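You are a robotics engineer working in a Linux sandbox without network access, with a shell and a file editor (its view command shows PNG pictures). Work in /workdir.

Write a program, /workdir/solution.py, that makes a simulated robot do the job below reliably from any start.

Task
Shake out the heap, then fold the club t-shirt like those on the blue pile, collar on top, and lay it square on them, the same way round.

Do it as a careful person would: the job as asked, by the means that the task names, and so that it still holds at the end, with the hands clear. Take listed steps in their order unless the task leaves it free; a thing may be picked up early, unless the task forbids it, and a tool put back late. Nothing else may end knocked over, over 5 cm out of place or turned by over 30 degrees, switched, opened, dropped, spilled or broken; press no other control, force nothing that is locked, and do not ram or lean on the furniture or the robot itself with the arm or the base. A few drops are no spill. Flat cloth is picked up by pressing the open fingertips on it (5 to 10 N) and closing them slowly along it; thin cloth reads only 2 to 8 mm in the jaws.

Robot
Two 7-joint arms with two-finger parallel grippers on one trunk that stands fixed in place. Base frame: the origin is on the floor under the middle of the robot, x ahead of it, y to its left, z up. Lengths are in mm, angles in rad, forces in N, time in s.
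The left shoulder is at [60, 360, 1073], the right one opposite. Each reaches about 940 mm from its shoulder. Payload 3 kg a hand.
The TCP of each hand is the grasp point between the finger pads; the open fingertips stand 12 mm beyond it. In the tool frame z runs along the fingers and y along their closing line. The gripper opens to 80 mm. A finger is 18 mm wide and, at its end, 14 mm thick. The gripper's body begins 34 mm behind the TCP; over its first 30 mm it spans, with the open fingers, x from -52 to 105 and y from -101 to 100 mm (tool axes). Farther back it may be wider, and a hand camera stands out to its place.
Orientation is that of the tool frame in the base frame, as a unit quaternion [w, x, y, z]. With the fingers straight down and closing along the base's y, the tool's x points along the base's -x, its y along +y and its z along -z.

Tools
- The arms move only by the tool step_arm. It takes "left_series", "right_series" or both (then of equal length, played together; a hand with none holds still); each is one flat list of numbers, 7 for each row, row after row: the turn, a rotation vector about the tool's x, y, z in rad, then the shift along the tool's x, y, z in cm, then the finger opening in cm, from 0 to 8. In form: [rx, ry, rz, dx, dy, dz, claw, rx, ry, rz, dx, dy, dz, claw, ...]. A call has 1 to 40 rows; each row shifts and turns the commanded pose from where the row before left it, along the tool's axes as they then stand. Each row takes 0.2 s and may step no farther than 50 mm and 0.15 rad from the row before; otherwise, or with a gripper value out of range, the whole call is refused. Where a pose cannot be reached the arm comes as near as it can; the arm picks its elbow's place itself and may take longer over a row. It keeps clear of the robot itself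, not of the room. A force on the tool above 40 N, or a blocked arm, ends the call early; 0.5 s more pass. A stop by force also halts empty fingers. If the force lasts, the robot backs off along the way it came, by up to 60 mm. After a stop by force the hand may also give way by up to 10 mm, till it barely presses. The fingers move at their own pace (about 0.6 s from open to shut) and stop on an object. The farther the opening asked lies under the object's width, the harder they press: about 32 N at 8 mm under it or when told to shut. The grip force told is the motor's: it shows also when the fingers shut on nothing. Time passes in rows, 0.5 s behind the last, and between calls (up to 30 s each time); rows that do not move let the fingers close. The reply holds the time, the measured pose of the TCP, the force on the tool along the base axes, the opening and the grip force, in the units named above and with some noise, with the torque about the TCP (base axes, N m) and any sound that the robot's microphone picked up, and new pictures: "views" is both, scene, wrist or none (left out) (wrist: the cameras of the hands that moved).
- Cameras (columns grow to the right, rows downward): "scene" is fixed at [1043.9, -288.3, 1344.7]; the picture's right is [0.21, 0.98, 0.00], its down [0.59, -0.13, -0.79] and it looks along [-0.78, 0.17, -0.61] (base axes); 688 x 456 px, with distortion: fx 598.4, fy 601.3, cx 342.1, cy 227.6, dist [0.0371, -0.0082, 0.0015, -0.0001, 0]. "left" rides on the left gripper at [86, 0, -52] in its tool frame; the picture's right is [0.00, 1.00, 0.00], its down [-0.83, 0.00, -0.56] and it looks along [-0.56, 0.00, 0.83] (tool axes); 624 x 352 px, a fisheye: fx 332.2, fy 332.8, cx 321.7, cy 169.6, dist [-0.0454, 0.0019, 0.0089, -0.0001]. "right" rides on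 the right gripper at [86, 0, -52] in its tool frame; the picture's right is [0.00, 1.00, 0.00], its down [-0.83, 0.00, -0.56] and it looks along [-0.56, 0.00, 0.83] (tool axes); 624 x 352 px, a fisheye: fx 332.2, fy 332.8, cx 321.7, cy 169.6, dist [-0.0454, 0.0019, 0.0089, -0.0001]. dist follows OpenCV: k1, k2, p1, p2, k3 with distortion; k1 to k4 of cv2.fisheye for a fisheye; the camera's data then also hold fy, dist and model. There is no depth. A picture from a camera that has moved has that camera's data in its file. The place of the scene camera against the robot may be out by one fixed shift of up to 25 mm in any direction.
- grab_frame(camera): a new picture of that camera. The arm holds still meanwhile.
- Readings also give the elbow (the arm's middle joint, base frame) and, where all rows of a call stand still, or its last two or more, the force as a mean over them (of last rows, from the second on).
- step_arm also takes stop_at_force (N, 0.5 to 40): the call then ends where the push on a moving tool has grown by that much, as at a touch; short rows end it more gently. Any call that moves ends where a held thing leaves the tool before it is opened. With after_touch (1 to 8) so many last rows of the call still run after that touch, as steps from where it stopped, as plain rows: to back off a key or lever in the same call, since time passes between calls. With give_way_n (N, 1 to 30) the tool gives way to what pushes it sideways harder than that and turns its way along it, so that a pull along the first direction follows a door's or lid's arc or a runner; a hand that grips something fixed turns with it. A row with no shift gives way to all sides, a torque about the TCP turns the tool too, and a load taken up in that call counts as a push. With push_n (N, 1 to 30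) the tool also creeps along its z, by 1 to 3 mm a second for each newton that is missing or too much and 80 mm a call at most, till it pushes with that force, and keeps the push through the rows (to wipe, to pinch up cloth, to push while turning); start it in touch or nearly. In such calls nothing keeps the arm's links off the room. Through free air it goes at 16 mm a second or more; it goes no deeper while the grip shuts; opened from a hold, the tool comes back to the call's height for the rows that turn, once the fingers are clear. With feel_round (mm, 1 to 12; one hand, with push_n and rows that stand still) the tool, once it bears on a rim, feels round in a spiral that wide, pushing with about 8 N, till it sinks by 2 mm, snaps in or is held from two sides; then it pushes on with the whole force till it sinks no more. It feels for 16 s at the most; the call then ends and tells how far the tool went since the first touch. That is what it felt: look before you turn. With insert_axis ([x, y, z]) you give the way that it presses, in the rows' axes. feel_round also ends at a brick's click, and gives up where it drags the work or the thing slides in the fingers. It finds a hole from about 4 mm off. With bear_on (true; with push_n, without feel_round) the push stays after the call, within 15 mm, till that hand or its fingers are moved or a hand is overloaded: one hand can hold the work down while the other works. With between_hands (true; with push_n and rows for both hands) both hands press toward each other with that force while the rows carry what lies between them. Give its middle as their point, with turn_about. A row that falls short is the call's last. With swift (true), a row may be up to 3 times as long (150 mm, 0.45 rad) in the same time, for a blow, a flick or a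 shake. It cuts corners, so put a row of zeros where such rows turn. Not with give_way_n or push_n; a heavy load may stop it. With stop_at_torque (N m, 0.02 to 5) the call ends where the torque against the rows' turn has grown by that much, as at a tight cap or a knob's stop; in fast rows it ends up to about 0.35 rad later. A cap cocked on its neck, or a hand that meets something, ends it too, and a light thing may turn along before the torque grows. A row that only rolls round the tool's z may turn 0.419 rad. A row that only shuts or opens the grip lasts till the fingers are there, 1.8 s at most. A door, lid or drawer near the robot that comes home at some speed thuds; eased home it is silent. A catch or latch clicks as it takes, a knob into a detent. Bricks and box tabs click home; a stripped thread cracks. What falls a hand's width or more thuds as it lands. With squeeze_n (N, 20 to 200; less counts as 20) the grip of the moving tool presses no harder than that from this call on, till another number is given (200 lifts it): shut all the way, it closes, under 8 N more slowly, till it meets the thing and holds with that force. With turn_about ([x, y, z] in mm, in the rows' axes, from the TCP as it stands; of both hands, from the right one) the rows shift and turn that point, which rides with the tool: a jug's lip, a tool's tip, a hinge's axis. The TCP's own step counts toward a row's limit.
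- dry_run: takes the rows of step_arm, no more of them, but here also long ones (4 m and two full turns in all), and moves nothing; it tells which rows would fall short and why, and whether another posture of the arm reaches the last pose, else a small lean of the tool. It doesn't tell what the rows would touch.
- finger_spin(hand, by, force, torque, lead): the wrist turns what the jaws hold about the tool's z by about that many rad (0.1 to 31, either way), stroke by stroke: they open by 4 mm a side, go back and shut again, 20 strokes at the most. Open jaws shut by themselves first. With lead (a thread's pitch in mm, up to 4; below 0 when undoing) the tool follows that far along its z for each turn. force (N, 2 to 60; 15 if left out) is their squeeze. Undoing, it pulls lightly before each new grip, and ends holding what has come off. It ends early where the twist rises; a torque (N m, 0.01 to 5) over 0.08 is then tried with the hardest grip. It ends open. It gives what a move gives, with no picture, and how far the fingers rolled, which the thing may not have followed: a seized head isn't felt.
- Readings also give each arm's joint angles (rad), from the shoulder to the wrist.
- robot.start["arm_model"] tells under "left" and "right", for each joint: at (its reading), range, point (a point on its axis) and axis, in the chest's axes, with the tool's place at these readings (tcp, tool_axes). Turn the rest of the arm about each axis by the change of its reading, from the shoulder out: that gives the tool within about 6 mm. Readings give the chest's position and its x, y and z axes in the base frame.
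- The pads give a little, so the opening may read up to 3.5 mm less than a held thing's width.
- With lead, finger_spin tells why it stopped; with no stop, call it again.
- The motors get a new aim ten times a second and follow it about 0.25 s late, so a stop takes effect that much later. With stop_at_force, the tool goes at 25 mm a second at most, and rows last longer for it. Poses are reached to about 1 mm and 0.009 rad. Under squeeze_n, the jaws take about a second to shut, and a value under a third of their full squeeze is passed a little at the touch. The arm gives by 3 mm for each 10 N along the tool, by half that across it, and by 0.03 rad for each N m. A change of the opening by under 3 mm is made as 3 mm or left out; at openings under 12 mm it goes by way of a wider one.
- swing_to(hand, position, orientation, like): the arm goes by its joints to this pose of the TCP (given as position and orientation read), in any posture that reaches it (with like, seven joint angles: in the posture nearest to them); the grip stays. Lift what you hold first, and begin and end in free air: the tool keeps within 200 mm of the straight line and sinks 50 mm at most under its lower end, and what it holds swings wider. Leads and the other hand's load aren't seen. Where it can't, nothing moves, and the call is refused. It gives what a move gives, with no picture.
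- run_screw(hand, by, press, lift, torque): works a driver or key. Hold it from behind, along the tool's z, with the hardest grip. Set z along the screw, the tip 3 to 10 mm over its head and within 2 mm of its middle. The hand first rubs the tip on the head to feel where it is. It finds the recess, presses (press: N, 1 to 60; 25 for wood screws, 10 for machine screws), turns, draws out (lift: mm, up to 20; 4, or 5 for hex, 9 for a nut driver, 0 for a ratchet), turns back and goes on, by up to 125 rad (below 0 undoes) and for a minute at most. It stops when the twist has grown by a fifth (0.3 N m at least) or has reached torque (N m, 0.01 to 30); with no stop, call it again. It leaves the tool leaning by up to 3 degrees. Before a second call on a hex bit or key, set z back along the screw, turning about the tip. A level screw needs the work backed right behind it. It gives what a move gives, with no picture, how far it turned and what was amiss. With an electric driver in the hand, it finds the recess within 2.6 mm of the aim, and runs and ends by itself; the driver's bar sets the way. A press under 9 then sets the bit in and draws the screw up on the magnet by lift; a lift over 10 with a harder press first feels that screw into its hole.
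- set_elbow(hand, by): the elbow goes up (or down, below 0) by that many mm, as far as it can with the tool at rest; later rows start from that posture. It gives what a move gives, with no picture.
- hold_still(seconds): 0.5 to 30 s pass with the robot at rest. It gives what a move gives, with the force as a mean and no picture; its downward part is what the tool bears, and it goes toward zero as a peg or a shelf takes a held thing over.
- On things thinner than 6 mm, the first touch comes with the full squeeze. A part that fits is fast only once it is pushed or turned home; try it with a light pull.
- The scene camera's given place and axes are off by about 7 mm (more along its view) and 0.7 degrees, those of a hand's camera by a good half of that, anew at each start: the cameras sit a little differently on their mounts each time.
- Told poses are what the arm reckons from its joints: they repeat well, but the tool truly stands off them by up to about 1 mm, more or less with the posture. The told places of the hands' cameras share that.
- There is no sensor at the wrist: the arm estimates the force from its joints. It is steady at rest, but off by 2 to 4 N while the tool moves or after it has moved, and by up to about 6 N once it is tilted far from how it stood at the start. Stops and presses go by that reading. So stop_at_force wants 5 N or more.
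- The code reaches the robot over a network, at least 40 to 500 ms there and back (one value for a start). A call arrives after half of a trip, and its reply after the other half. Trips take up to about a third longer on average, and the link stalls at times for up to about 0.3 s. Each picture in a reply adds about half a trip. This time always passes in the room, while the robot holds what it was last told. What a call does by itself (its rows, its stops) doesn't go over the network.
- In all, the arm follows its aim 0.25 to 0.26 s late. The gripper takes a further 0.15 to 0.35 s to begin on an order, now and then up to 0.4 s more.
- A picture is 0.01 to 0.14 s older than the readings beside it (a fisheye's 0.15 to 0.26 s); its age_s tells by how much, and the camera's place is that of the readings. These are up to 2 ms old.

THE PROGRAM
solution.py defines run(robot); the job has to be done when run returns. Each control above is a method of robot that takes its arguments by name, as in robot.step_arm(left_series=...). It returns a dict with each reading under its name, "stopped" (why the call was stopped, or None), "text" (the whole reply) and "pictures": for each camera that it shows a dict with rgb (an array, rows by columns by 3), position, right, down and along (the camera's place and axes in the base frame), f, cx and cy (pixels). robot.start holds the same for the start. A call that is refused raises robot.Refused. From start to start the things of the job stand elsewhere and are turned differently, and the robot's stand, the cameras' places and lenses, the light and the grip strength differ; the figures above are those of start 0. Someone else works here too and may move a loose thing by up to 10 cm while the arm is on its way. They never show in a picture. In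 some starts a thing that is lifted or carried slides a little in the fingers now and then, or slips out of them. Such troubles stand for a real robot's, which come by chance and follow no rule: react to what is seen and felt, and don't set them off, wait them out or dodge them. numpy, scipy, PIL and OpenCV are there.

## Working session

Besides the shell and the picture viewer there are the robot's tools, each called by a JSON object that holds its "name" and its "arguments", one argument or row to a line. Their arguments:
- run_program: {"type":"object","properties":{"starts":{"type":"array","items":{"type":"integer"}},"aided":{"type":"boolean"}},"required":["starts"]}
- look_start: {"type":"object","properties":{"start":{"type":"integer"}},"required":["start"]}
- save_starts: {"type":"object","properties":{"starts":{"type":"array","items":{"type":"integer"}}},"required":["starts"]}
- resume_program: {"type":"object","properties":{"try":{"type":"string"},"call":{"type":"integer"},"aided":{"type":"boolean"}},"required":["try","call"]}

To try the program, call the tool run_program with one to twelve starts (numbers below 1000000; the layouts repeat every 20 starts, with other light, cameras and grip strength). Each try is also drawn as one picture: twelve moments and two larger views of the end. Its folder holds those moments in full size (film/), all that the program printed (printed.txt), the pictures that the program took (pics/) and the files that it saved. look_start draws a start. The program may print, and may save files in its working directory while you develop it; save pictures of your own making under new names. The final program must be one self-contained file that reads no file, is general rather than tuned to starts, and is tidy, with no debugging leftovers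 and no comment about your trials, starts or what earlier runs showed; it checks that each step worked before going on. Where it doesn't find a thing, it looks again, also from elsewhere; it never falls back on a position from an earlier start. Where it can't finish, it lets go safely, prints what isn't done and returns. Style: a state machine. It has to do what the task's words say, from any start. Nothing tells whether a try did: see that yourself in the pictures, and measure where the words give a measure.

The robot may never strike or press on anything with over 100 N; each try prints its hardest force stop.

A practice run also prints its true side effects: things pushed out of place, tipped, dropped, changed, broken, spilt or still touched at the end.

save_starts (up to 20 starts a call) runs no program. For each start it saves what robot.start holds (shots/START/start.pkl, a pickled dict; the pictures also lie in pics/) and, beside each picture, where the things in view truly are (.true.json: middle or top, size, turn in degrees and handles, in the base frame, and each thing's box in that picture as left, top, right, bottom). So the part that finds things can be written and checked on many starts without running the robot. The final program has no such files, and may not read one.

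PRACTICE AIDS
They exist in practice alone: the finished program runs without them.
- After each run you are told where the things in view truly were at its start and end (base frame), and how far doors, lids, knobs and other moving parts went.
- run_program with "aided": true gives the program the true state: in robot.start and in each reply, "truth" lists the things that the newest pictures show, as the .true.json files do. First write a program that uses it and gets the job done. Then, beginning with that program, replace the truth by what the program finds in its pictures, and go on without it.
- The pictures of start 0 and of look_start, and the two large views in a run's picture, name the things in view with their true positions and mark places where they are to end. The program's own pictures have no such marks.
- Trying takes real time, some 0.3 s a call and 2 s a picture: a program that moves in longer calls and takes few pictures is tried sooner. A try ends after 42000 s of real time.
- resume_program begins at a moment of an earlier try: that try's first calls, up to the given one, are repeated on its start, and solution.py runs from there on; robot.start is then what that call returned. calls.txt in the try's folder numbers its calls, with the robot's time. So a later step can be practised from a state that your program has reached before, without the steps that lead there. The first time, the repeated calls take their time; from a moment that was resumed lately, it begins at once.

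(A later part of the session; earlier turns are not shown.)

```bash
cd /workdir; sed -n 1,520p core.py
```

```text
"""Shakes out a t-shirt, folds it like those on the pile and lays it on them.

The pile's board is slid aside to free the table. The shirt is hung from its lowest corners, then
shaken and laid out by pairs of corners until it lies open, crosswise and face up. Lifted on the
line of one side fold, it folds there by its own weight and is laid face down. The other side is
folded over, and the strip is turned face up. Lifted across its middle, it hangs in two halves and
is trailed onto the pile, collar on top. The board is slid back.
Lengths are in mm, angles in degrees.
"""
from collections import namedtuple
from itertools import product

import cv2
import numpy as np
from scipy.ndimage import map_coordinates
from scipy.optimize import least_squares
from scipy.spatial.transform import Rotation

HANDS = ('left', 'right')
SIDE = {'left': 1, 'right': -1}
OTHER = {'left': 'right', 'right': 'left'}
SHOULDER = {h: np.array([60., 360. * SIDE[h], 1073.]) for h in HANDS}
DOWN = np.diag([-1., 1., -1.])          # fingers straight down, closing along y
CAMERA = np.array([86., 0., -52.])      # a hand's camera in its tool frame
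WRIST_NEAREST, WRIST_FARTHEST = 350, 690
WRIST_ROOM = 244                        # least distance between the two wrists
PINCH_REACH, LAY_REACH = 826, 805     # from the shoulder, seen from above
ELBOW_TURN = 0.3                        # third joint, in rad: elbows a little inward, off the shelves
ONE_CORNER = 5.6                        # a thicker hold has more than one corner in it
ALL_LAYERS = 5.2                        # a thinner pinch on the strip has missed the folded-in side
TIME_LIMIT = 700                        # seconds

TABLE, BOARD_TOP, PILE_TOP = 740., 755., 796.
TABLE_NEAR, TABLE_RIGHT, TABLE_LEFT = 420., -520., 730.
BOARD_SIZE, FOLDED_SIZE = (300., 260.), (244., 215.)
BOARD_ASIDE = (575., 400., 0.)
LAMP_ZONE = (625., 470.)                # the fingers keep out of the table's far left part
LAY_Y = -110.                           # where the shirt is hung and trailed out
STRIP_Y = -160.                         # where it is folded
FOLD = 105.                             # from the shirt's middle line to a side fold
HEM_FOLD = FOLD - 12                    # the hem end is folded narrower, to lie hidden

# Half of the shirt's outline: (from the hem towards the collar, from the middle line).
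HEM, ARMPIT, CUFF, SLEEVE, SEAM, NECK, NAPE = (np.array(p, float) for p in (
    (0, 168), (285, 170), (277, 206), (364, 263), (437, 152), (482, 56), (467, 0)))
CREST = 460.                            # how far up the shirt a side fold ends
OPEN_HALF = np.array([HEM, ARMPIT, CUFF, SLEEVE, SEAM, NECK, NAPE])
FOLDED_HALF = np.array([(0, HEM_FOLD), (CREST, FOLD), NECK, NAPE])
WAIST = 242.                            # how far up the shirt it is folded across
COLLAR = np.array([(465, 90), NECK, NAPE, NECK * (1, -1), (465, -90)])
OPEN_AREA = 184000.
EMBLEM = np.array([319., 0.])

# What is held together with a hem corner: the part, 1 if it is on the same side of the shirt, the
# span between the two, how far the shirt then hangs down, and costs of laying it away and back.
PARTNERS = (('sleeve', 1, 378, 480, (0, 35)), ('shoulder', 1, 400, 400, (55, 10)), ('hem', -1, 315, 460, (45, 200)))
Hold = namedtuple('Hold', 'cost part away hem_hand span depth places')

CELL = 2.
GX, GY = np.meshgrid(np.arange(300, 1100, CELL), np.arange(-620, 820, CELL), indexing='ij')
GRID = np.stack([GX, GY], -1)
ON_TABLE = (GX > TABLE_NEAR - 25) & (GY > TABLE_RIGHT) & (GY < TABLE_LEFT)


class Lost(Exception):
    """A move went wrong, or the cloth is not in a hand that should hold it."""


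class Stuck(Exception):
    """The job cannot go on."""


# ---------------------------------------------------------------- geometry

def V(*values):
    return np.array(values, float)


def norm(v):
    return np.linalg.norm(v, axis=-1)


def unit(v):
    return np.asarray(v, float) / (norm(v) + 1e-9)


def at(p, z):
    return V(p[0], p[1], z)


def heading(v):
    return np.degrees(np.arctan2(v[1], v[0]))


def towards(angle):
    return V(np.cos(np.radians(angle)), np.sin(np.radians(angle)))


def wrap(angle, middle=0., period=360.):
    return (angle - middle + period / 2) % period - period / 2 + middle


def turn(axis, angle):
    return cv2.Rodrigues(V(*axis) * np.radians(angle))[0]


def rotvec(R):
    return Rotation.from_matrix(R).as_rotvec()


def turned(angle, vectors):
    return np.asarray(vectors, float) @ turn([0, 0, 1], angle)[:2, :2].T


def to_table(pose, points):
    """Points given in the frame of pose = (x, y, heading), as places on the table."""
    return pose[:2] + turned(pose[2], points)


def to_local(pose, points):
    return turned(-pose[2], points - pose[:2])


def rectangle(size):
    return np.array([(1, 1), (-1, 1), (-1, -1), (1, -1)]) * V(*size) / 2


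def within(errors, limits):
    return all(np.abs(errors) < limits)


def outline(left, right):
    return np.vstack([left, right[-2::-1] * [1, -1]])


# ---------------------------------------------------------------- arms

def tool(yaw, pitch=0.):
    """Fingers down, turned by yaw; with pitch above 0 they lean away from the camera's side."""
    return turn([0, 0, 1], yaw) @ turn([0, -1, 0], pitch) @ DOWN


def tipped(R, way, angle):
    """The tool R with its fingers leaning farther along a level way."""
    return turn([way[1], -way[0], 0], angle) @ R


def wrist(p, R):
    return p - 207 * R[:, 2]


def radial(hand, p):
    return unit(p[:2] - SHOULDER[hand][:2])


def stretch(hand, p):
    return norm(p[:2] - SHOULDER[hand][:2])


def overreach(hand, p, R):
    """How far the arm falls short of the pose."""
    arm = wrist(p, R) - SHOULDER[hand]
    along = arm @ R[:, 2]
    return np.hypot(along, norm(arm - along * R[:, 2]) - 88) - WRIST_FARTHEST


def lean(hand, p, R):
    """The tool R, leaning to or from the shoulder no more than the arm's reach demands."""
    for _ in range(45):
        outward = tipped(R, radial(hand, p), 2)
        if overreach(hand, p, R) > max(overreach(hand, p, outward) + 1, 0):
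            R = outward
        elif norm(wrist(p, R) - SHOULDER[hand]) < WRIST_NEAREST:
            R = tipped(R, radial(hand, p), -2)
        else:
            break
    return R


def postures(places, yaws, tilt=np.eye(3)):
    """The tools for hands at places: upright or tilted, as far as their reach and each other allow.
    The hand that is nearer to its shoulder gives way, the more so where the other arm passes over it."""
    tools = {h: lean(h, p, tilt @ tool(yaws[h])) for h, p in places.items()}
    if len(places) == 2:
        inward = {h: unit((places[OTHER[h]] - places[h])[:2]) for h in HANDS}
        ahead = {h: inward[h] @ radial(h, places[h]) for h in HANDS}
        ease = {h: max(ahead[h], 0.01) for h in HANDS}
        room = WRIST_ROOM + 28 * min(*ahead.values(), 0) ** 4
        for _ in range(40):
            if norm(np.subtract(*(wrist(places[h], tools[h]) for h in HANDS))) > room:
                break
            tools = {h: tipped(tools[h], inward[h], ease[h] / sum(ease.values())) for h in HANDS}
    return tools


def easy_yaw(hand, p):
    """The yaw from which the hand can turn about 150 degrees either way."""
    return heading(radial(hand, p)) - 46


class Arms:
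    """Collects rows for both hands and plays them with step_arm."""

    def __init__(self, robot):
        self.robot, self.reply = robot, robot.start
        self.pose = {h: self.measured(h) for h in HANDS}
        self.yaw = {h: self.yaw_of(h) for h in HANDS}
        self.gap = {h: 80. for h in HANDS}
        self.rows = {h: [] for h in HANDS}

    def measured(self, hand):
        w, x, y, z = self.reply[hand + '_orientation']
        return V(*self.reply[hand + '_position']), Rotation.from_quat([x, y, z, w]).as_matrix()

    def yaw_of(self, hand):
        p, R = self.pose[hand]
        return wrap(heading(R[:, 1]) - 90, easy_yaw(hand, p))

    def pos(self, hand):
        return self.pose[hand][0].copy()

    def span(self):
        return self.pos('left') - self.pos('right')

    def thickness(self, hand):
        return self.reply[hand + '_finger_gap']

    def holds(self, hand):
        return self.gap[hand] == 0 and 0.9 < self.thickness(hand) < 32

    def row(self, hand, p, R):
        p0, R0 = self.pose[hand]
        self.rows[hand].append([*rotvec(R0.T @ R), *(R0.T @ (p - p0) / 10), self.gap[hand] / 10])
        self.pose[hand] = p, R

    def wait(self, hands, rows=0):
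        """The hands stand still until all collected rows have run, and for some rows more."""
        end = max(map(len, self.rows.values())) + rows
        for h in hands:
            while len(self.rows[h]) < end:
                self.row(h, *self.pose[h])

    def grip(self, hands, gap):
        self.wait(hands)
        self.gap.update({h: gap for h in hands})
        self.wait(hands, 1)

    def lines(self, goals, yaws, tools):
        """For each hand, seven poses on the straight way to its goal."""
        shares = np.linspace(0, 1, 7)
        places = {h: np.linspace(self.pos(h), V(*goal), 7) for h, goal in goals.items()}
        leans = [postures({h: places[h][k] for h in goals},
                          {h: self.yaw[h] + share * (yaws[h] - self.yaw[h]) for h in goals})
                 for k, share in enumerate(shares)]
        lines = {}
        for h in goals:
            first = rotvec(self.pose[h][1] @ leans[0][h].T)
            last = rotvec(tools[h] @ leans[-1][h].T) if h in tools else np.zeros(3)
            extra = Rotation.from_rotvec(np.linspace(first, last, 7))
            lines[h] = places[h], extra * Rotation.from_matrix([pair[h] for pair in leans])
        return lines

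    def move(self, goals, yaws=(), tools=(), step=49., rows=1):
        """Straight moves of the hands in goals, which start and arrive together."""
        self.wait(goals)
        yaws = {**self.yaw, **dict(yaws)}
        lines = self.lines(goals, yaws, tools)
        turns = {h: (Rs[:-1].inv() * Rs[1:]).as_rotvec() for h, (_, Rs) in lines.items()}
        costs = [np.maximum(norm(np.diff(lines[h][0], axis=0)) / step, norm(turns[h]) / 0.145) for h in goals]
        total = np.r_[0, np.cumsum(np.max(costs, axis=0) + 1e-9)]
        rows = max(rows, int(np.ceil(total[-1] - 1e-6)))
        for s in np.interp(np.linspace(0, total[-1], rows + 1)[1:], total, np.arange(7)):
            k = min(int(s), 5)
            for h, (places, Rs) in lines.items():
                R = Rs[k] * Rotation.from_rotvec(turns[h][k] * (s - k))
                self.row(h, places[k] + (places[k + 1] - places[k]) * (s - k), R.as_matrix())
        self.yaw = yaws

    def to(self, hand, p, yaw=None, R=None, **options):
        self.move({hand: p}, {} if yaw is None else {hand: yaw}, {} if R is None else {hand: R}, **options)

    def shift(self, hands, by, **options):
        self.move({h: self.pos(h) + by for h in hands}, tools={h: self.pose[h][1] for h in hands}, **options)

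    def travel(self, goals, yaws, tools):
        """Moves empty hands. Where they start or end close together, they pass side by side."""
        for places, turned in (({h: self.pos(h) for h in goals}, self.yaw), (goals, yaws)):
            if len(goals) == 2 and norm(places['left'] - places['right']) < 255:
                apart = 260 - (places['left'] - places['right'])[1]
                self.move({h: p + (0, SIDE[h] * apart / 2, 70) for h, p in places.items()}, turned)
        self.move(goals, yaws, tools)

    def swing(self, hand, p, R, joints):
        x, y, z, w = Rotation.from_matrix(R).as_quat()
        try:
            self.reply = self.robot.swing_to(hand=hand, position=p.tolist(), orientation=[w, x, y, z], like=[*joints])
        except self.robot.Refused:
            return
        self.pose[hand] = self.measured(hand)
        self.yaw[hand] = self.yaw_of(hand)

    def tuck(self, hand, slack):
        """Brings back the elbow, which creeps sideways as the hand turns and leans."""
        joints = V(*self.reply[hand + '_joint angles'])
        creep = joints[2] - ELBOW_TURN
        if abs(creep) > slack:
            self.swing(hand, *self.pose[hand], joints + creep * V(1, 0, -1, 0, 0, 0, 0))

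    def unwind(self, hand, p, R):
        """Puts right the posture of an arm raised to p, whose wrist may have turned over.
        Tells whether the hand was at p before."""
        there = norm(self.measured(hand)[0] - p) < 25
        if there and abs(self.reply[hand + '_joint angles'][4]) < 1.8:
            self.tuck(hand, 0.23)
        else:
            azimuth = np.radians(-SIDE[hand] * heading(radial(hand, p)))
            self.swing(hand, p, R, (azimuth - ELBOW_TURN, 0., ELBOW_TURN, 1.7, 0., 1.65, azimuth))
        return there

    def play(self, views=None, **options):
        """Sends the collected rows; tells whether they all ran as planned."""
        moved = [h for h in HANDS if self.rows[h]]
        self.wait(moved)
        rows, self.rows = self.rows, {h: [] for h in HANDS}
        count, ran = max(map(len, rows.values())), True
        for i in range(0, count, 40):
            series = {h + '_series': np.ravel(rows[h][i:i + 40]).tolist() for h in moved}
            if views and i + 40 >= count:
                series['views'] = views
            self.reply = self.robot.step_arm(**series, **options)
            if self.reply['stopped'] or 'meet the other arm' in self.reply['text']:
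                ran = False
                break
        for h in moved:
            (p, R), (true_p, true_R) = self.pose[h], self.measured(h)
            off, askew = norm(true_p - p), norm(rotvec(true_R.T @ R)) > 0.015
            ran = ran and off < 60
            drifted = off > (2.6 if self.gap[h] else 6)
            self.pose[h] = true_p if drifted or not ran else p, true_R if askew else R
            if askew:
                self.yaw[h] = self.yaw_of(h)
        return ran


# ---------------------------------------------------------------- vision

def project(camera, points):
    """Pixel coordinates of points in a hand's fisheye picture."""
    d = points - V(*camera['position'])
    x, y, z = (d @ V(*camera[axis]) for axis in ('right', 'down', 'along'))
    r = np.hypot(x, y) + 1e-9
    angle = np.arctan2(r, z)
    scale = angle * np.polyval([*camera['dist'][3::-1], 1], angle ** 2) / r
    u, v = camera['f'] * x * scale + camera['cx'], camera['fy'] * y * scale + camera['cy']
    return (np.where(angle < 1.25, c, -1e4).astype(np.float32) for c in (u, v))


class PlanView:
    """What the hand cameras show on a level plane at height z, as masks over GRID. If the
    board's pose is given, what the pile on it hides is left out."""

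    def __init__(self, cameras, z, board=None):
        views, votes = 0, 0
        for camera in cameras:
            u, v = project(camera, np.dstack([GX, GY, np.full_like(GX, z)]))
            rows, columns = camera['rgb'].shape[:2]
            aside = np.abs(u - camera['cx'])
            fingers = (v > 228) & (aside > 80) & (aside < 160 + 0.9 * (v - 228))
            seen = (u > 1) & (u < columns - 2) & (v > 1) & (v < rows - 2) & ~fingers & ON_TABLE
            if board is not None:
                foot, eye = to_table(board, rectangle(V(*FOLDED_SIZE) + 36)), V(*camera['position'])
                top = eye[:2] + (foot - eye[:2]) * (eye[2] - z) / (eye[2] - PILE_TOP)
                seen &= ~paint(cv2.convexHull(np.float32([*foot, *top]))[:, 0])
            picture = cv2.GaussianBlur(camera['rgb'], (0, 0), 0.7)
            r, g, b = cv2.split(cv2.remap(picture, u, v, cv2.INTER_LINEAR).astype(np.float32))
            blueness = (b - r) / (b + r + 12)
            blueness -= np.percentile(blueness[seen], 35) if seen.any() else 0
            votes = votes + seen * np.array([blueness > 0.40, blueness > 0.17, blueness < -0.06])
            views = views + seen
        self.seen = views > 0
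        self.blue, self.covered = (votes[:2] == views) & self.seen
        self.yellow = votes[2] > 0

    def emblem(self, board):
        """The middle of the emblem on top of the pile and how far it is turned, in the board's frame."""
        mask = morph(self.yellow & paint(to_table(board, rectangle(V(*FOLDED_SIZE) - 30))), cv2.MORPH_OPEN, 2)
        if area(mask) < 250:
            return None
        points = to_local(board, GRID[mask])
        wings = np.linalg.eigh(np.cov(points.T))[1][:, 1]
        return V(*points.mean(0), wrap(heading(wings) - 90, period=180))


def morph(mask, operation, size):
    return cv2.morphologyEx(mask.astype(np.uint8), operation, np.ones((size, size))) > 0


def largest(mask):
    """The largest connected part of a mask, with its holes filled."""
    mask = morph(morph(mask, cv2.MORPH_CLOSE, 3), cv2.MORPH_OPEN, 3).astype(np.uint8)
    contours = cv2.findContours(mask, cv2.RETR_EXTERNAL, cv2.CHAIN_APPROX_NONE)[0]
    return cv2.drawContours(np.zeros_like(mask), sorted(contours, key=cv2.contourArea)[-1:], -1, 1, -1) > 0


def paint(polygon):
    cells = (polygon - GRID[0, 0])[:, ::-1] / CELL
    return cv2.fillPoly(np.zeros(GX.shape, np.uint8), [np.int32(np.round(cells))], 1) > 0


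def area(mask):
    return mask.sum() * CELL ** 2


def along_edges(polygon, spacing=6.):
    return np.vstack([np.linspace(p, q, int(norm(q - p) / spacing) + 1, endpoint=False)
                      for p, q in zip(polygon, np.roll(polygon, -1, 0))])


def edge_distance(mask):
    """A function giving the distance of table places from the mask's edge, below 0 inside."""
    outside, inside = (cv2.distanceTransform(m.astype(np.uint8), cv2.DIST_L2, 5) for m in (~mask, mask))
    field = cv2.GaussianBlur(CELL * np.clip(outside - inside, -500, 500), (0, 0), 1).astype(float)
    return lambda p: map_coordinates(field, ((p - GRID[0, 0]) / CELL).T, order=1, mode='nearest')


def fit_outline(polygon, mask, headings):
    """The pose (x, y, heading) in which the polygon best matches the mask."""
    coarse, half, shrink = 4 * CELL, 48, 4
    small = cv2.resize(mask.astype(np.float32), None, fx=1 / shrink, fy=1 / shrink, interpolation=cv2.INTER_AREA)
    small, middle, best = np.pad(small, half), polygon.mean(0), (-np.inf, None)
    for angle in headings:
        corners = to_table(V(0, 0, angle), polygon - middle)
        inside = np.zeros((2 * half + 1,) * 2, np.float32)
        cv2.fillPoly(inside, [np.int32(np.round(corners[:, ::-1] / coarse + half))], 1)
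        weights = 2 * inside - cv2.dilate(inside, np.ones((11, 11)))
        _, score, _, (column, row) = cv2.minMaxLoc(cv2.matchTemplate(small, weights, cv2.TM_CCORR))
        if score > best[0]:
            place = GRID[0, 0] + coarse * V(row, column) + (coarse - CELL) / 2
            best = score, V(*to_table(V(*place, angle), -middle), angle)
    distance, points = edge_distance(mask), along_edges(polygon)
    points = points[to_table(best[1], points)[:, 0] > TABLE_NEAR]
    return least_squares(lambda pose: distance(to_table(pose, points)), best[1], loss='cauchy', f_scale=5.,
                         x_scale=[1, 1, 0.3], max_nfev=30).x


class Outline:
    """An outline as points along its edge, each with the way out of it."""

    def __init__(self, left, right):
        self.polygon = outline(left, right)
        points = along_edges(self.polygon)
        steps = np.roll(points, -1, 0) - points
        self.edge, self.outward = points + steps / 2, turned(90, steps / norm(steps)[:, None])


OPEN = Outline(OPEN_HALF, OPEN_HALF)
STRIP = Outline(FOLDED_HALF, FOLDED_HALF)


class Shirt:
    """The shirt as it lies on the table, laid away from the robot (way 1) or towards it (-1)."""

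    def __init__(self, mask, view, way=1):
        edge = np.searchsorted(GX[:, 0], TABLE_NEAR + 4)
        self.mask, self.points, self.way = mask, GRID[mask], way
        self.overhung = mask[np.maximum(np.arange(len(mask)), edge)]    # carried on past the table's edge
        self.distance = edge_distance(self.overhung)
        self.share = area(mask) / OPEN_AREA
        emblem = morph(mask, cv2.MORPH_ERODE, 9) & view.yellow
        self.face_up = area(emblem) > 250
        self.emblem = GRID[emblem].mean(0) if self.face_up else None

    def trust(self, angle):
        """What each edge point of the open outline counts. The edge that was held may be a fold."""
        return np.interp(self.way * turned(angle, OPEN.outward)[:, 0], (0.6, 0.9), (1, 0.25))

    def guesses(self):
        """Rough poses in which the open outline follows much of the edge and leaves out little."""
        coarse, half, middle, found = 3 * CELL, 54, V(220, 0), []
        small = cv2.resize(self.overhung.astype(np.float32), None, fx=1 / 3, fy=1 / 3, interpolation=cv2.INTER_AREA)
        small = np.pad(small, half, 'edge')
        for angle in range(0, 360, 5):
            def cells(points):
                return np.int32(np.round(turned(angle, points - middle) / coarse + half))

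            weights = np.zeros((2 * half + 1,) * 2, np.float32)
            cv2.fillPoly(weights, [cells(OPEN.polygon)[:, ::-1]], 0.1)
            for side in (1, -1):
                np.add.at(weights, tuple(cells(OPEN.edge - side * 8 * OPEN.outward).T), side * self.trust(angle))
            _, score, _, (column, row) = cv2.minMaxLoc(cv2.matchTemplate(small, weights, cv2.TM_CCORR))
            found.append((score, V(*GRID[0, 0] + coarse * V(row, column) + CELL - turned(angle, middle), angle)))
        peaks = [f for k, f in enumerate(found) if f[0] >= max(found[k - 1][0], found[(k + 1) % len(found)][0])]
        return [pose for _, pose in sorted(peaks, key=lambda f: -f[0])[:8]]

    def follows(self, pose, slack):
        """For each edge point of the open outline, whether the shirt's edge runs there (0 to 1)."""
        places, outward = to_table(pose, OPEN.edge), 6 * turned(pose[2], OPEN.outward)
        rise = self.distance(places + outward) - self.distance(places - outward)
        near = np.clip(1.6 - np.abs(self.distance(places)) / slack, 0, 1)
        return near * np.clip((rise - 8.5) / 2, 0, 1) * (places[:, 0] > TABLE_NEAR)

    def locate(self):
        """The pose of the part that lies flat: the hem's middle and the way to the collar."""
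        fits = []
        for pose in self.guesses():
            for slack in (14, 9):
                start, weights = pose, self.follows(pose, slack) * self.trust(pose[2])
                pose = least_squares(
                    lambda p: np.r_[weights * self.distance(to_table(p, OPEN.edge)), 0.3 * (p - start)],
                    start, loss='soft_l1', f_scale=3., max_nfev=10).x
            left_out = area(self.mask & ~paint(to_table(pose, OPEN.edge + 10 * OPEN.outward)))
            score = self.follows(pose, 9) @ self.trust(pose[2]) - left_out / 360
            if self.face_up:
                score += np.interp(norm(to_local(pose, self.emblem) - EMBLEM), (30, 90), (33, 0))
            fits.append((score, pose))
        return max(fits, key=lambda fit: fit[0])[1]

    def centred(self, pose):
        """The pose turned a little about the hem, so that its middle line runs between the neck's tips."""
        tips = [self.outermost(turned(pose[2], (1, 0.2 * side)), to_table(pose, NECK * (1, side))) for side in (1, -1)]
```

```bash
cd /workdir; sed -n 520,900p core.py
```

```text
        tips = [self.outermost(turned(pose[2], (1, 0.2 * side)), to_table(pose, NECK * (1, side))) for side in (1, -1)]
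        return pose + (0, 0, np.clip(heading(to_local(pose, np.mean(tips, 0))), -1.5, 1.5))

    def misfit(self, pose, points):
        """How far the edge is from points of the outline. Past the table's edge, cloth must hang."""
        places = to_table(pose, points)
        distance = self.distance(places)
        return np.where(places[:, 0] > TABLE_NEAR + 15, np.abs(distance), distance).max(initial=0)

    def inside(self, p):
        """A place to pinch the edge at p, and the way into the cloth."""
        inward = unit(self.points[norm(self.points - p) < 45].mean(0) - p)
        return np.maximum(p + 20 * inward, (TABLE_NEAR + 22, -np.inf)), inward

    def outermost(self, direction, near=None):
        around = self.points
        if near is not None:
            distance = norm(around - near)
            around = around[distance < distance.min() + 50]
        depth = around @ unit(direction)
        return around[depth > depth.max() - 3].mean(0)

    def sharpest_corner(self, angles):
        corners = [self.inside(self.outermost(towards(angle))) for angle in angles]
        return min(corners, key=lambda corner: (norm(self.points - corner[0]) < 55).sum())

    def part(self, pose, name, side):
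        """Where to pinch a hem corner, a sleeve or a shoulder, and by how much that is in doubt."""
        point, outward = {'hem': (HEM, (-1, 1)), 'sleeve': (SLEEVE, (0.5, 1)), 'shoulder': (SEAM, None)}[name]
        point = point * (1, side)
        expected = to_table(pose, point)
        if outward:
            found = self.outermost(turned(pose[2], V(*outward) * (1, side)), expected)
        else:
            rim = self.points[self.distance(self.points) > -3]
            found = rim[np.argmin(norm(rim - expected))]
        clear = self.follows(pose, 16)[norm(OPEN.edge - point) < 50].mean()
        return self.inside(found)[0], 0.7 * norm(found - expected) + 25 * (1 - clear)

    def holds(self, pose):
        """All holds that the hands can take, with their cost on the way to a shirt that lies face up,
        hem to the right. Only hanging from the hem undoes a fold across the shirt."""
        parts = {(name, side): self.part(pose, name, side) for name, *_ in PARTNERS for side in (1, -1)}
        folded_across = self.misfit(pose, NAPE[None]) > 48
        for (name, same, span, depth, costs), side, hand in product(PARTNERS, (1, -1), HANDS):
            (corner, doubt), (partner, more) = parts['hem', side], parts[name, side * same]
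            places = {hand: corner, OTHER[hand]: partner}
            for away, cost in zip((True, False), costs if can_take(places) else ()):
                ends_face_down = self.face_up ^ (side * same == SIDE[hand]) ^ (not away)
                cost += doubt + more + abs(swing_of(places)) / 10
                if same == 1:
                    cost += 70 * folded_across + (85 if hand == 'left' else 35 * ends_face_down)
                yield Hold(cost, name, away, hand, span, depth, places)

    def end(self, pose, way, v):
        """How far along the shirt its edge lies at v, towards the hem (way -1) or the collar (1)."""
        local = to_local(pose, self.points)
        along = way * local[np.abs(local[:, 1] - v) < 8, 0]
        if not len(along):
            raise Lost('the shirt is not where it should be')
        return way * along.max()

    def side(self, pose, way, u):
        """How far from the shirt's middle line its edge lies at u, to the left (way 1) or the right (-1)."""
        return self.end(pose + (0, 0, 90), way, -u)

    def side_line(self, pose, way):
        """The straight line along a folded side: its v at the hem and at the shoulder, and the most
        that the edge departs from it."""
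        along = np.linspace(45, 410, 15)
        edge = [self.side(pose, way, u) for u in along]
        line = np.polyfit(along, edge, 1)
        return np.polyval(line, (0, CREST)), np.abs(np.polyval(line, along) - edge).max()

    def off_strip(self, pose, up_to):
        """How far the shirt sticks out of the folded strip's outline, and how far it falls short of it."""
        beyond = edge_distance(paint(to_table(pose, STRIP.polygon)))(self.points).max()
        return beyond, self.distance(to_table(pose, STRIP.edge[STRIP.edge[:, 0] < up_to])).max()

    def first_fold(self, pose):
        """Where to pinch the hem and the shoulder: just outside the line of the far side's fold."""
        pose, hem, top = self.centred(pose), -HEM_FOLD - 2, -FOLD - 7
        return {'right': to_table(pose, (self.end(pose, -1, hem) + 14, hem)),
                'left': to_table(pose, (self.end(pose, 1, top) - 20, top))}

    def lies_open(self, pose):
        """Whether the shirt lies face up, hem to the right, with its hem, collar and far side flat."""
        if not self.face_up:
            return False
        parts = (np.linspace((45, -HEM[1]), (235, -HEM[1]), 8), np.linspace((0, 40 - HEM[1]), (0, 80), 8),
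                 COLLAR, np.array([SEAM, (418, 180)]) * (1, -1))
        errors = [self.misfit(pose, part) for part in parts]
        errors += [norm(to_local(pose, self.emblem) - EMBLEM), wrap(pose[2] - 90)]
        return within(errors, (22, 28, 20, 22, 45, 40)) and can_take(self.first_fold(pose))


def swing_of(places):
    """How far the hands at places must turn to stand across the robot's front."""
    return wrap(90 - heading(places['left'] - places['right']))


def can_take(places):
    return (all(stretch(h, places[h]) < PINCH_REACH for h in HANDS) and abs(swing_of(places)) < 115
            and norm(places['left'] - places['right']) > 190)


def passes_over(hand, places):
    """Whether this hand's arm, stretched to its place, would lie over the other hand."""
    back, aside = turned(-heading(radial(hand, places[hand])), places[hand] - places[OTHER[hand]])
    return stretch(hand, places[hand]) > 700 and back > 0 and abs(aside) < 130


# ---------------------------------------------------------------- sliding the pile

PUSHES = (90, -90, 0)       # ways of a push in the board's frame: to its left, its right, ahead


def slid(pose, way, length, swing):
    """The board's pose after a push along an arc that turns it by swing."""
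    chord = length * np.sinc(swing / 360)
    course = np.radians(pose[2] + way + swing / 2)
    return np.array([pose[0] + chord * np.cos(course), pose[1] + chord * np.sin(course), pose[2] + swing])


def off_centre(length, swing):
    """How far beside the edge's middle the fingers push, to turn the board by swing."""
    return -np.clip(16000 * np.radians(swing) / (length + 1e-9), -65, 65)


def next_push(pose, errors, least_y):
    """The first of at most two pushes that best cut down the board's errors, or None. The function
    errors(x, y, heading) gives each of them in units of what is good enough."""
    way, length, bend = (a.ravel() for a in np.meshgrid(PUSHES, np.arange(0, 451, 18.), np.linspace(-1, 1, 9)))
    swing = np.degrees(length * bend / 230)
    effort = 0.5 * (length > 0) + length / 600 + np.abs(swing) / 100

    def miss(poses):
        return sum(np.maximum(e - 0.4, 0) ** 2 + 0.3 * e for e in errors(*poses))

    if max(errors(*pose)) < 1:
        return None
    first = slid(pose, way, length, swing)
    second = slid(first[:, :, None], way, length, swing)
    allowed = (length > 0) & (first[0] > 530) & (first[0] < 720) & (first[1] > least_y) & (first[1] < 430)
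    cost = np.where(allowed, effort + 0.02 * np.sqrt(miss(first)) + (effort + miss(second)).min(1), np.inf)
    k = np.argmin(cost)
    return (way[k], length[k], swing[k]) if cost[k] < miss(pose) + 0.3 else None


def off_pose(goal, slack):
    return lambda *pose: [np.abs(pose[k] - goal[k]) / slack[k] for k in range(3)]


def off_placing(least_y):
    """Errors of a board whose pile is to lie left of least_y, and yet in the right hand's reach."""
    def errors(x, y, angle):
        cos, sin = np.cos(np.radians(angle)), np.sin(np.radians(angle))
        reach = np.hypot(x + 80 * cos + 95 * sin - SHOULDER['right'][0], y + 80 * sin - 95 * cos - SHOULDER['right'][1])
        edge = y - (FOLDED_SIZE[1] * cos + FOLDED_SIZE[0] * np.abs(sin)) / 2
        return np.maximum(reach - 805, 0) / 45, np.maximum(least_y + 16 - edge, 0) / 16, np.abs(angle) / 30

    return errors


# ---------------------------------------------------------------- the job

class Job:
    """Each state is a method that does one step, checks it and returns the next state."""

    def __init__(self, robot):
        self.arms = Arms(robot)
        self.home = self.board = None
        self.shirt = self.shirt_pose = None
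        self.holder = self.tip = None
        self.misses = self.hangs = 0
        self.way = 1
        self.taken = []
        self.placed = False

    # ---- looking

    def look(self, targets):
        """Pictures of places on the table, one for each of the hands in targets."""
        a, R = self.arms, tool(0, -11)
        a.gap.update({h: 80. for h in targets})
        goals = {h: V(x - 165, y, TABLE + 540) - R @ CAMERA for h, (x, y) in targets.items()}
        for _ in range(3):
            a.travel(goals, dict.fromkeys(targets, 0), dict.fromkeys(targets, R))
            a.wait(targets, 1)
            ran, pictures = a.play(views='wrist'), a.reply.get('pictures')
            if all([a.unwind(h, goals[h], R) for h in targets]) and ran:
                return [pictures[h] for h in targets]
        raise Stuck('the hands cannot be raised')

    def rest(self, hand):
        self.arms.to(hand, (400, 40 + 410 * SIDE[hand], 1120), 0)

    def see_pile(self):
        """Finds the board and the pile on it, looking from several places if need be. With the
        shirt on it, the pile hides the board's far edge."""
        guess = V(640, 150) if self.board is None else self.board[:2]
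        face = rectangle(V(*BOARD_SIZE) - 8) + self.placed * np.outer((1, 0, 0, 1), (16, 0))
        for shift in ((0, 0), (0, 0), (0, 150), (0, -120), (80, 0), (0, 300)):
            target = np.clip(guess + shift, (580, 0), (800, 520))
            cameras = self.look({'left': target, 'right': (600, min(target[1] - 300, -190))})[:1]
            view = PlanView(cameras, BOARD_TOP)
            board = fit_outline(face, view.covered, range(-90, 90, 10))
            edges = to_table(board, along_edges(face))
            if np.mean(np.abs(edge_distance(view.covered)(edges)) < (14 if self.placed else 9)) < 0.55:
                continue
            guess = board[:2]
            if norm(guess - target) > 110:
                continue
            emblem = view.emblem(board)
            if self.board is not None:
                board[2] = wrap(board[2], self.board[2], 180)
            elif emblem is not None and emblem[0] > 0:
                board[2] = wrap(board[2] + 180)
            self.board = board
            return cameras
        raise Stuck('the pile was not found')

    def see_shirt(self, targets=None, z=TABLE + 5):
        """Finds the shirt on the table, looking from several places if need be."""
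        targets = targets or {'left': (630, 30), 'right': (630, -230)}
        for shift in ((0, 0), (70, -130), (-60, 130)):
            places = {h: V(*p) + shift * V(1, shift[1] * SIDE[h] > 0) for h, p in targets.items()}
            view = PlanView(self.look(places), z, self.board)
            mask = largest(view.blue)
            if area(mask) > 6000:
                self.shirt = Shirt(mask, view, self.way)
                return self.shirt
        raise Stuck('the shirt was not found')

    # ---- sliding the pile

    def push(self, way, length, swing):
        """Pushes the board by its edge with the open fingers, as far along the arc as they reach.
        They come in low and slowly where the lamp is near. Tells whether nothing was in the way."""
        a, depth = self.arms, BOARD_SIZE[0 if way == 0 else 1] / 2
        over, shares = PILE_TOP + (65 if self.placed else 34), np.linspace(0, 1, int(length / 33) + 2)

        def fingers(nearer, share, back, z=BOARD_TOP + (2.5 if self.placed else 4)):
            pose = slid(self.board, way, length * share, swing * share) + (0, 0, way)
            yaw, pitch = (pose[2] - 2 * way, -38 if self.placed else -22) if way else (pose[2], 23)
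            aside = np.clip(off_centre(length, swing) + nearer * way / 90, -85, 85)
            return at(to_table(pose, (-depth - 5 - back, aside)), z), yaw, tool(yaw, pitch)

        def reached(hand, nearer):
            return shares[np.cumprod([overreach(hand, *fingers(nearer, s, 9)[::2]) < 0 for s in shares]) > 0]

        x, y, _ = fingers(0, 0, 22)[0]
        near_lamp = y > LAMP_ZONE[1]
        options = [(h, nearer + near_lamp * max(x - LAMP_ZONE[0], 0)) for nearer in (0, 20, 40, 60, 80)
                   for h in (('right',) if way == 0 and y < 280 else ('left',) if way == -90 else HANDS)]
        hand, nearer = max(options, key=lambda option: 33 * len(reached(*option)) - option[1])
        shares = reached(hand, nearer)
        if len(shares) < 2:
            return False
        self.rest(OTHER[hand])
        free = True
        if near_lamp:
            for z in (TABLE + 200, over):
                a.to(hand, *fingers(nearer, 0, -70, z))
            if a.play():
                a.to(hand, *fingers(nearer, 0, 22, over))
                free = a.play(stop_at_force=15)
        else:
            a.to(hand, *fingers(nearer, 0, 22, TABLE + 170))
        if free:
            for point in ((0, 22), *((share, 9) for share in shares), (shares[-1], 25), (shares[-1], 25, over)):
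                a.to(hand, *fingers(nearer, *point))
            free = a.play()
        if free:
            self.board = slid(self.board, way, length * shares[-1], swing * shares[-1])
        a.shift([hand], (0, 0, max(over - a.pos(hand)[2], 0)))
        a.shift([hand], (-50, -50 * (a.pos(hand)[1] > LAMP_ZONE[1]), 40))
        return free

    def slide_pile(self, errors, least_y):
        """Pushes the board until its errors are small, keeping its middle left of least_y."""
        blocked = 0
        for _ in range(6):
            push = next_push(self.board, errors, least_y)
            if push is None or blocked > 1:
                break
            blocked += not self.push(*push)
            self.see_pile()
        return errors(*self.board)

    # ---- handling cloth

    def carry(self, hands, **options):
        """Plays the rows and makes sure that the cloth is still held."""
        ran = self.arms.play(**options)
        if not all(self.arms.holds(h) for h in hands):
            raise Lost('the cloth is not in the fingers')
        if not ran and 'stop_at_force' not in options:
            raise Lost('a hand was stopped')
        return ran

    def pinch(self, places, yaws, floor=TABLE, opening=44.):
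        """Presses the open fingertips on the cloth, shuts them and lifts a little."""
        a = self.arms
        holding = {h: a.pos(h) for h in HANDS if a.holds(h) and h not in places}
        tools = postures({**holding, **{h: at(p, floor + 12) for h, p in places.items()}}, {**a.yaw, **yaws})
        above = {h: at(p, floor + 60 + np.abs(tools[h][2]) @ (9, opening / 2 + 7, 12)) for h, p in places.items()}
        a.gap.update(dict.fromkeys(places, opening))
        if holding:
            a.move({**holding, **above}, yaws, tools)
        else:
            a.travel(above, yaws, tools)
        a.shift(places, (0, 0, -48))
        a.shift(places, (0, 0, -12), rows=2)
        a.grip(places, 0.)
        a.shift(places, (0, 0, 22))
        if not a.play():
            if any(a.pos(h)[2] > above[h][2] - 35 for h in places):
                raise Lost('a hand did not get to the cloth')
            a.grip(places, 0.)
            a.shift(places, (0, 0, 22))
        self.carry([*holding, *places])

    def pinch_along(self, places, line, swing=0.):
        """Pinches {hand: place} as pegs would along a line, so that the hands can then turn by
        swing. A hand that has to lean far closes across its lean instead."""
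        yaws = {h: heading(radial(h, p)) if stretch(h, p) > 780 else
                wrap(heading(line), easy_yaw(h, p) + 5 - swing / 2, 180) for h, p in places.items()}
        self.pinch(places, yaws)

    def pinch_pair(self, places):
        """Pinches with both hands. A hand that is in the other arm's way goes first and steps aside."""
        line, swing = places['left'] - places['right'], swing_of(places)
        for far, near in OTHER.items():
            if passes_over(far, places):
                self.rest(far)
                self.pinch_along({near: places[near]}, line, swing)
                length = 0.93 * norm(line)
                aside = SIDE[far] * np.degrees(np.arcsin(min(170 / length, 0.7)))
                self.arms.to(near, at(places[far] - length * turned(aside, radial(far, places[far])), TABLE + 80))
                places = {far: places[far]}
                break
        self.pinch_along(places, line, swing)

    def shake(self, hands):
        a = self.arms
        a.wait(hands)
        for h in hands:
            p, R = a.pose[h]
            for swing in (-1, -1.3, -0.3, 0.6, 0, -1, -1.3, -0.6, 0):
                a.row(h, p + V(70 * swing, 0, -25 * abs(swing)), R)
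        self.carry(hands, swift=True)

    def let_go(self, hands):
        self.arms.grip(hands, 40.)
        self.arms.shift(hands, (0, 0, 90))

    def put_down(self, goals, way, pitch=20., stroke=22.):
        """Brings the held edge down to goals with the fingers pointing a little along way, lets
        go and strokes the edge flat that way."""
        a, tilt, self.way = self.arms, tipped(np.eye(3), way, pitch), way[0]
        a.move(goals, tools=postures(goals, a.yaw, tilt), step=28)
        self.carry(HANDS)
        a.grip(HANDS, 32.)
        for rise in (6, 90):
            goals = {h: p + at(stroke * way, rise) for h, p in goals.items()}
            a.move(goals, tools=postures(goals, a.yaw, tilt), step=12 if rise < 10 else 49)
            stroke = 5

    def swing_pair(self, middle, course, span, step=49.):
        """Carries both hands to either side of middle, the left one towards course, turning
        them with the cloth as far as the wrists allow. They rise mostly after they have turned."""
        a = self.arms
        line, yaws = a.span(), dict(a.yaw)
        start, swing = a.pos('right') + line / 2, wrap(course - heading(line))
        for share in np.linspace(0, 1, 2 + int(abs(swing) / 30))[1:]:
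            half = at(towards(heading(line) + share * swing), 0) * (norm(line) + share * (span - norm(line))) / 2
            goals = {h: start + V(share, share, share ** 2) * (middle - start) + SIDE[h] * half for h in HANDS}
            limits = {h: easy_yaw(h, goals[h]) + V(-130, 145) for h in HANDS}
            a.move(goals, {h: np.clip(yaws[h] + share * swing, *limits[h]) for h in HANDS}, step=step)
```

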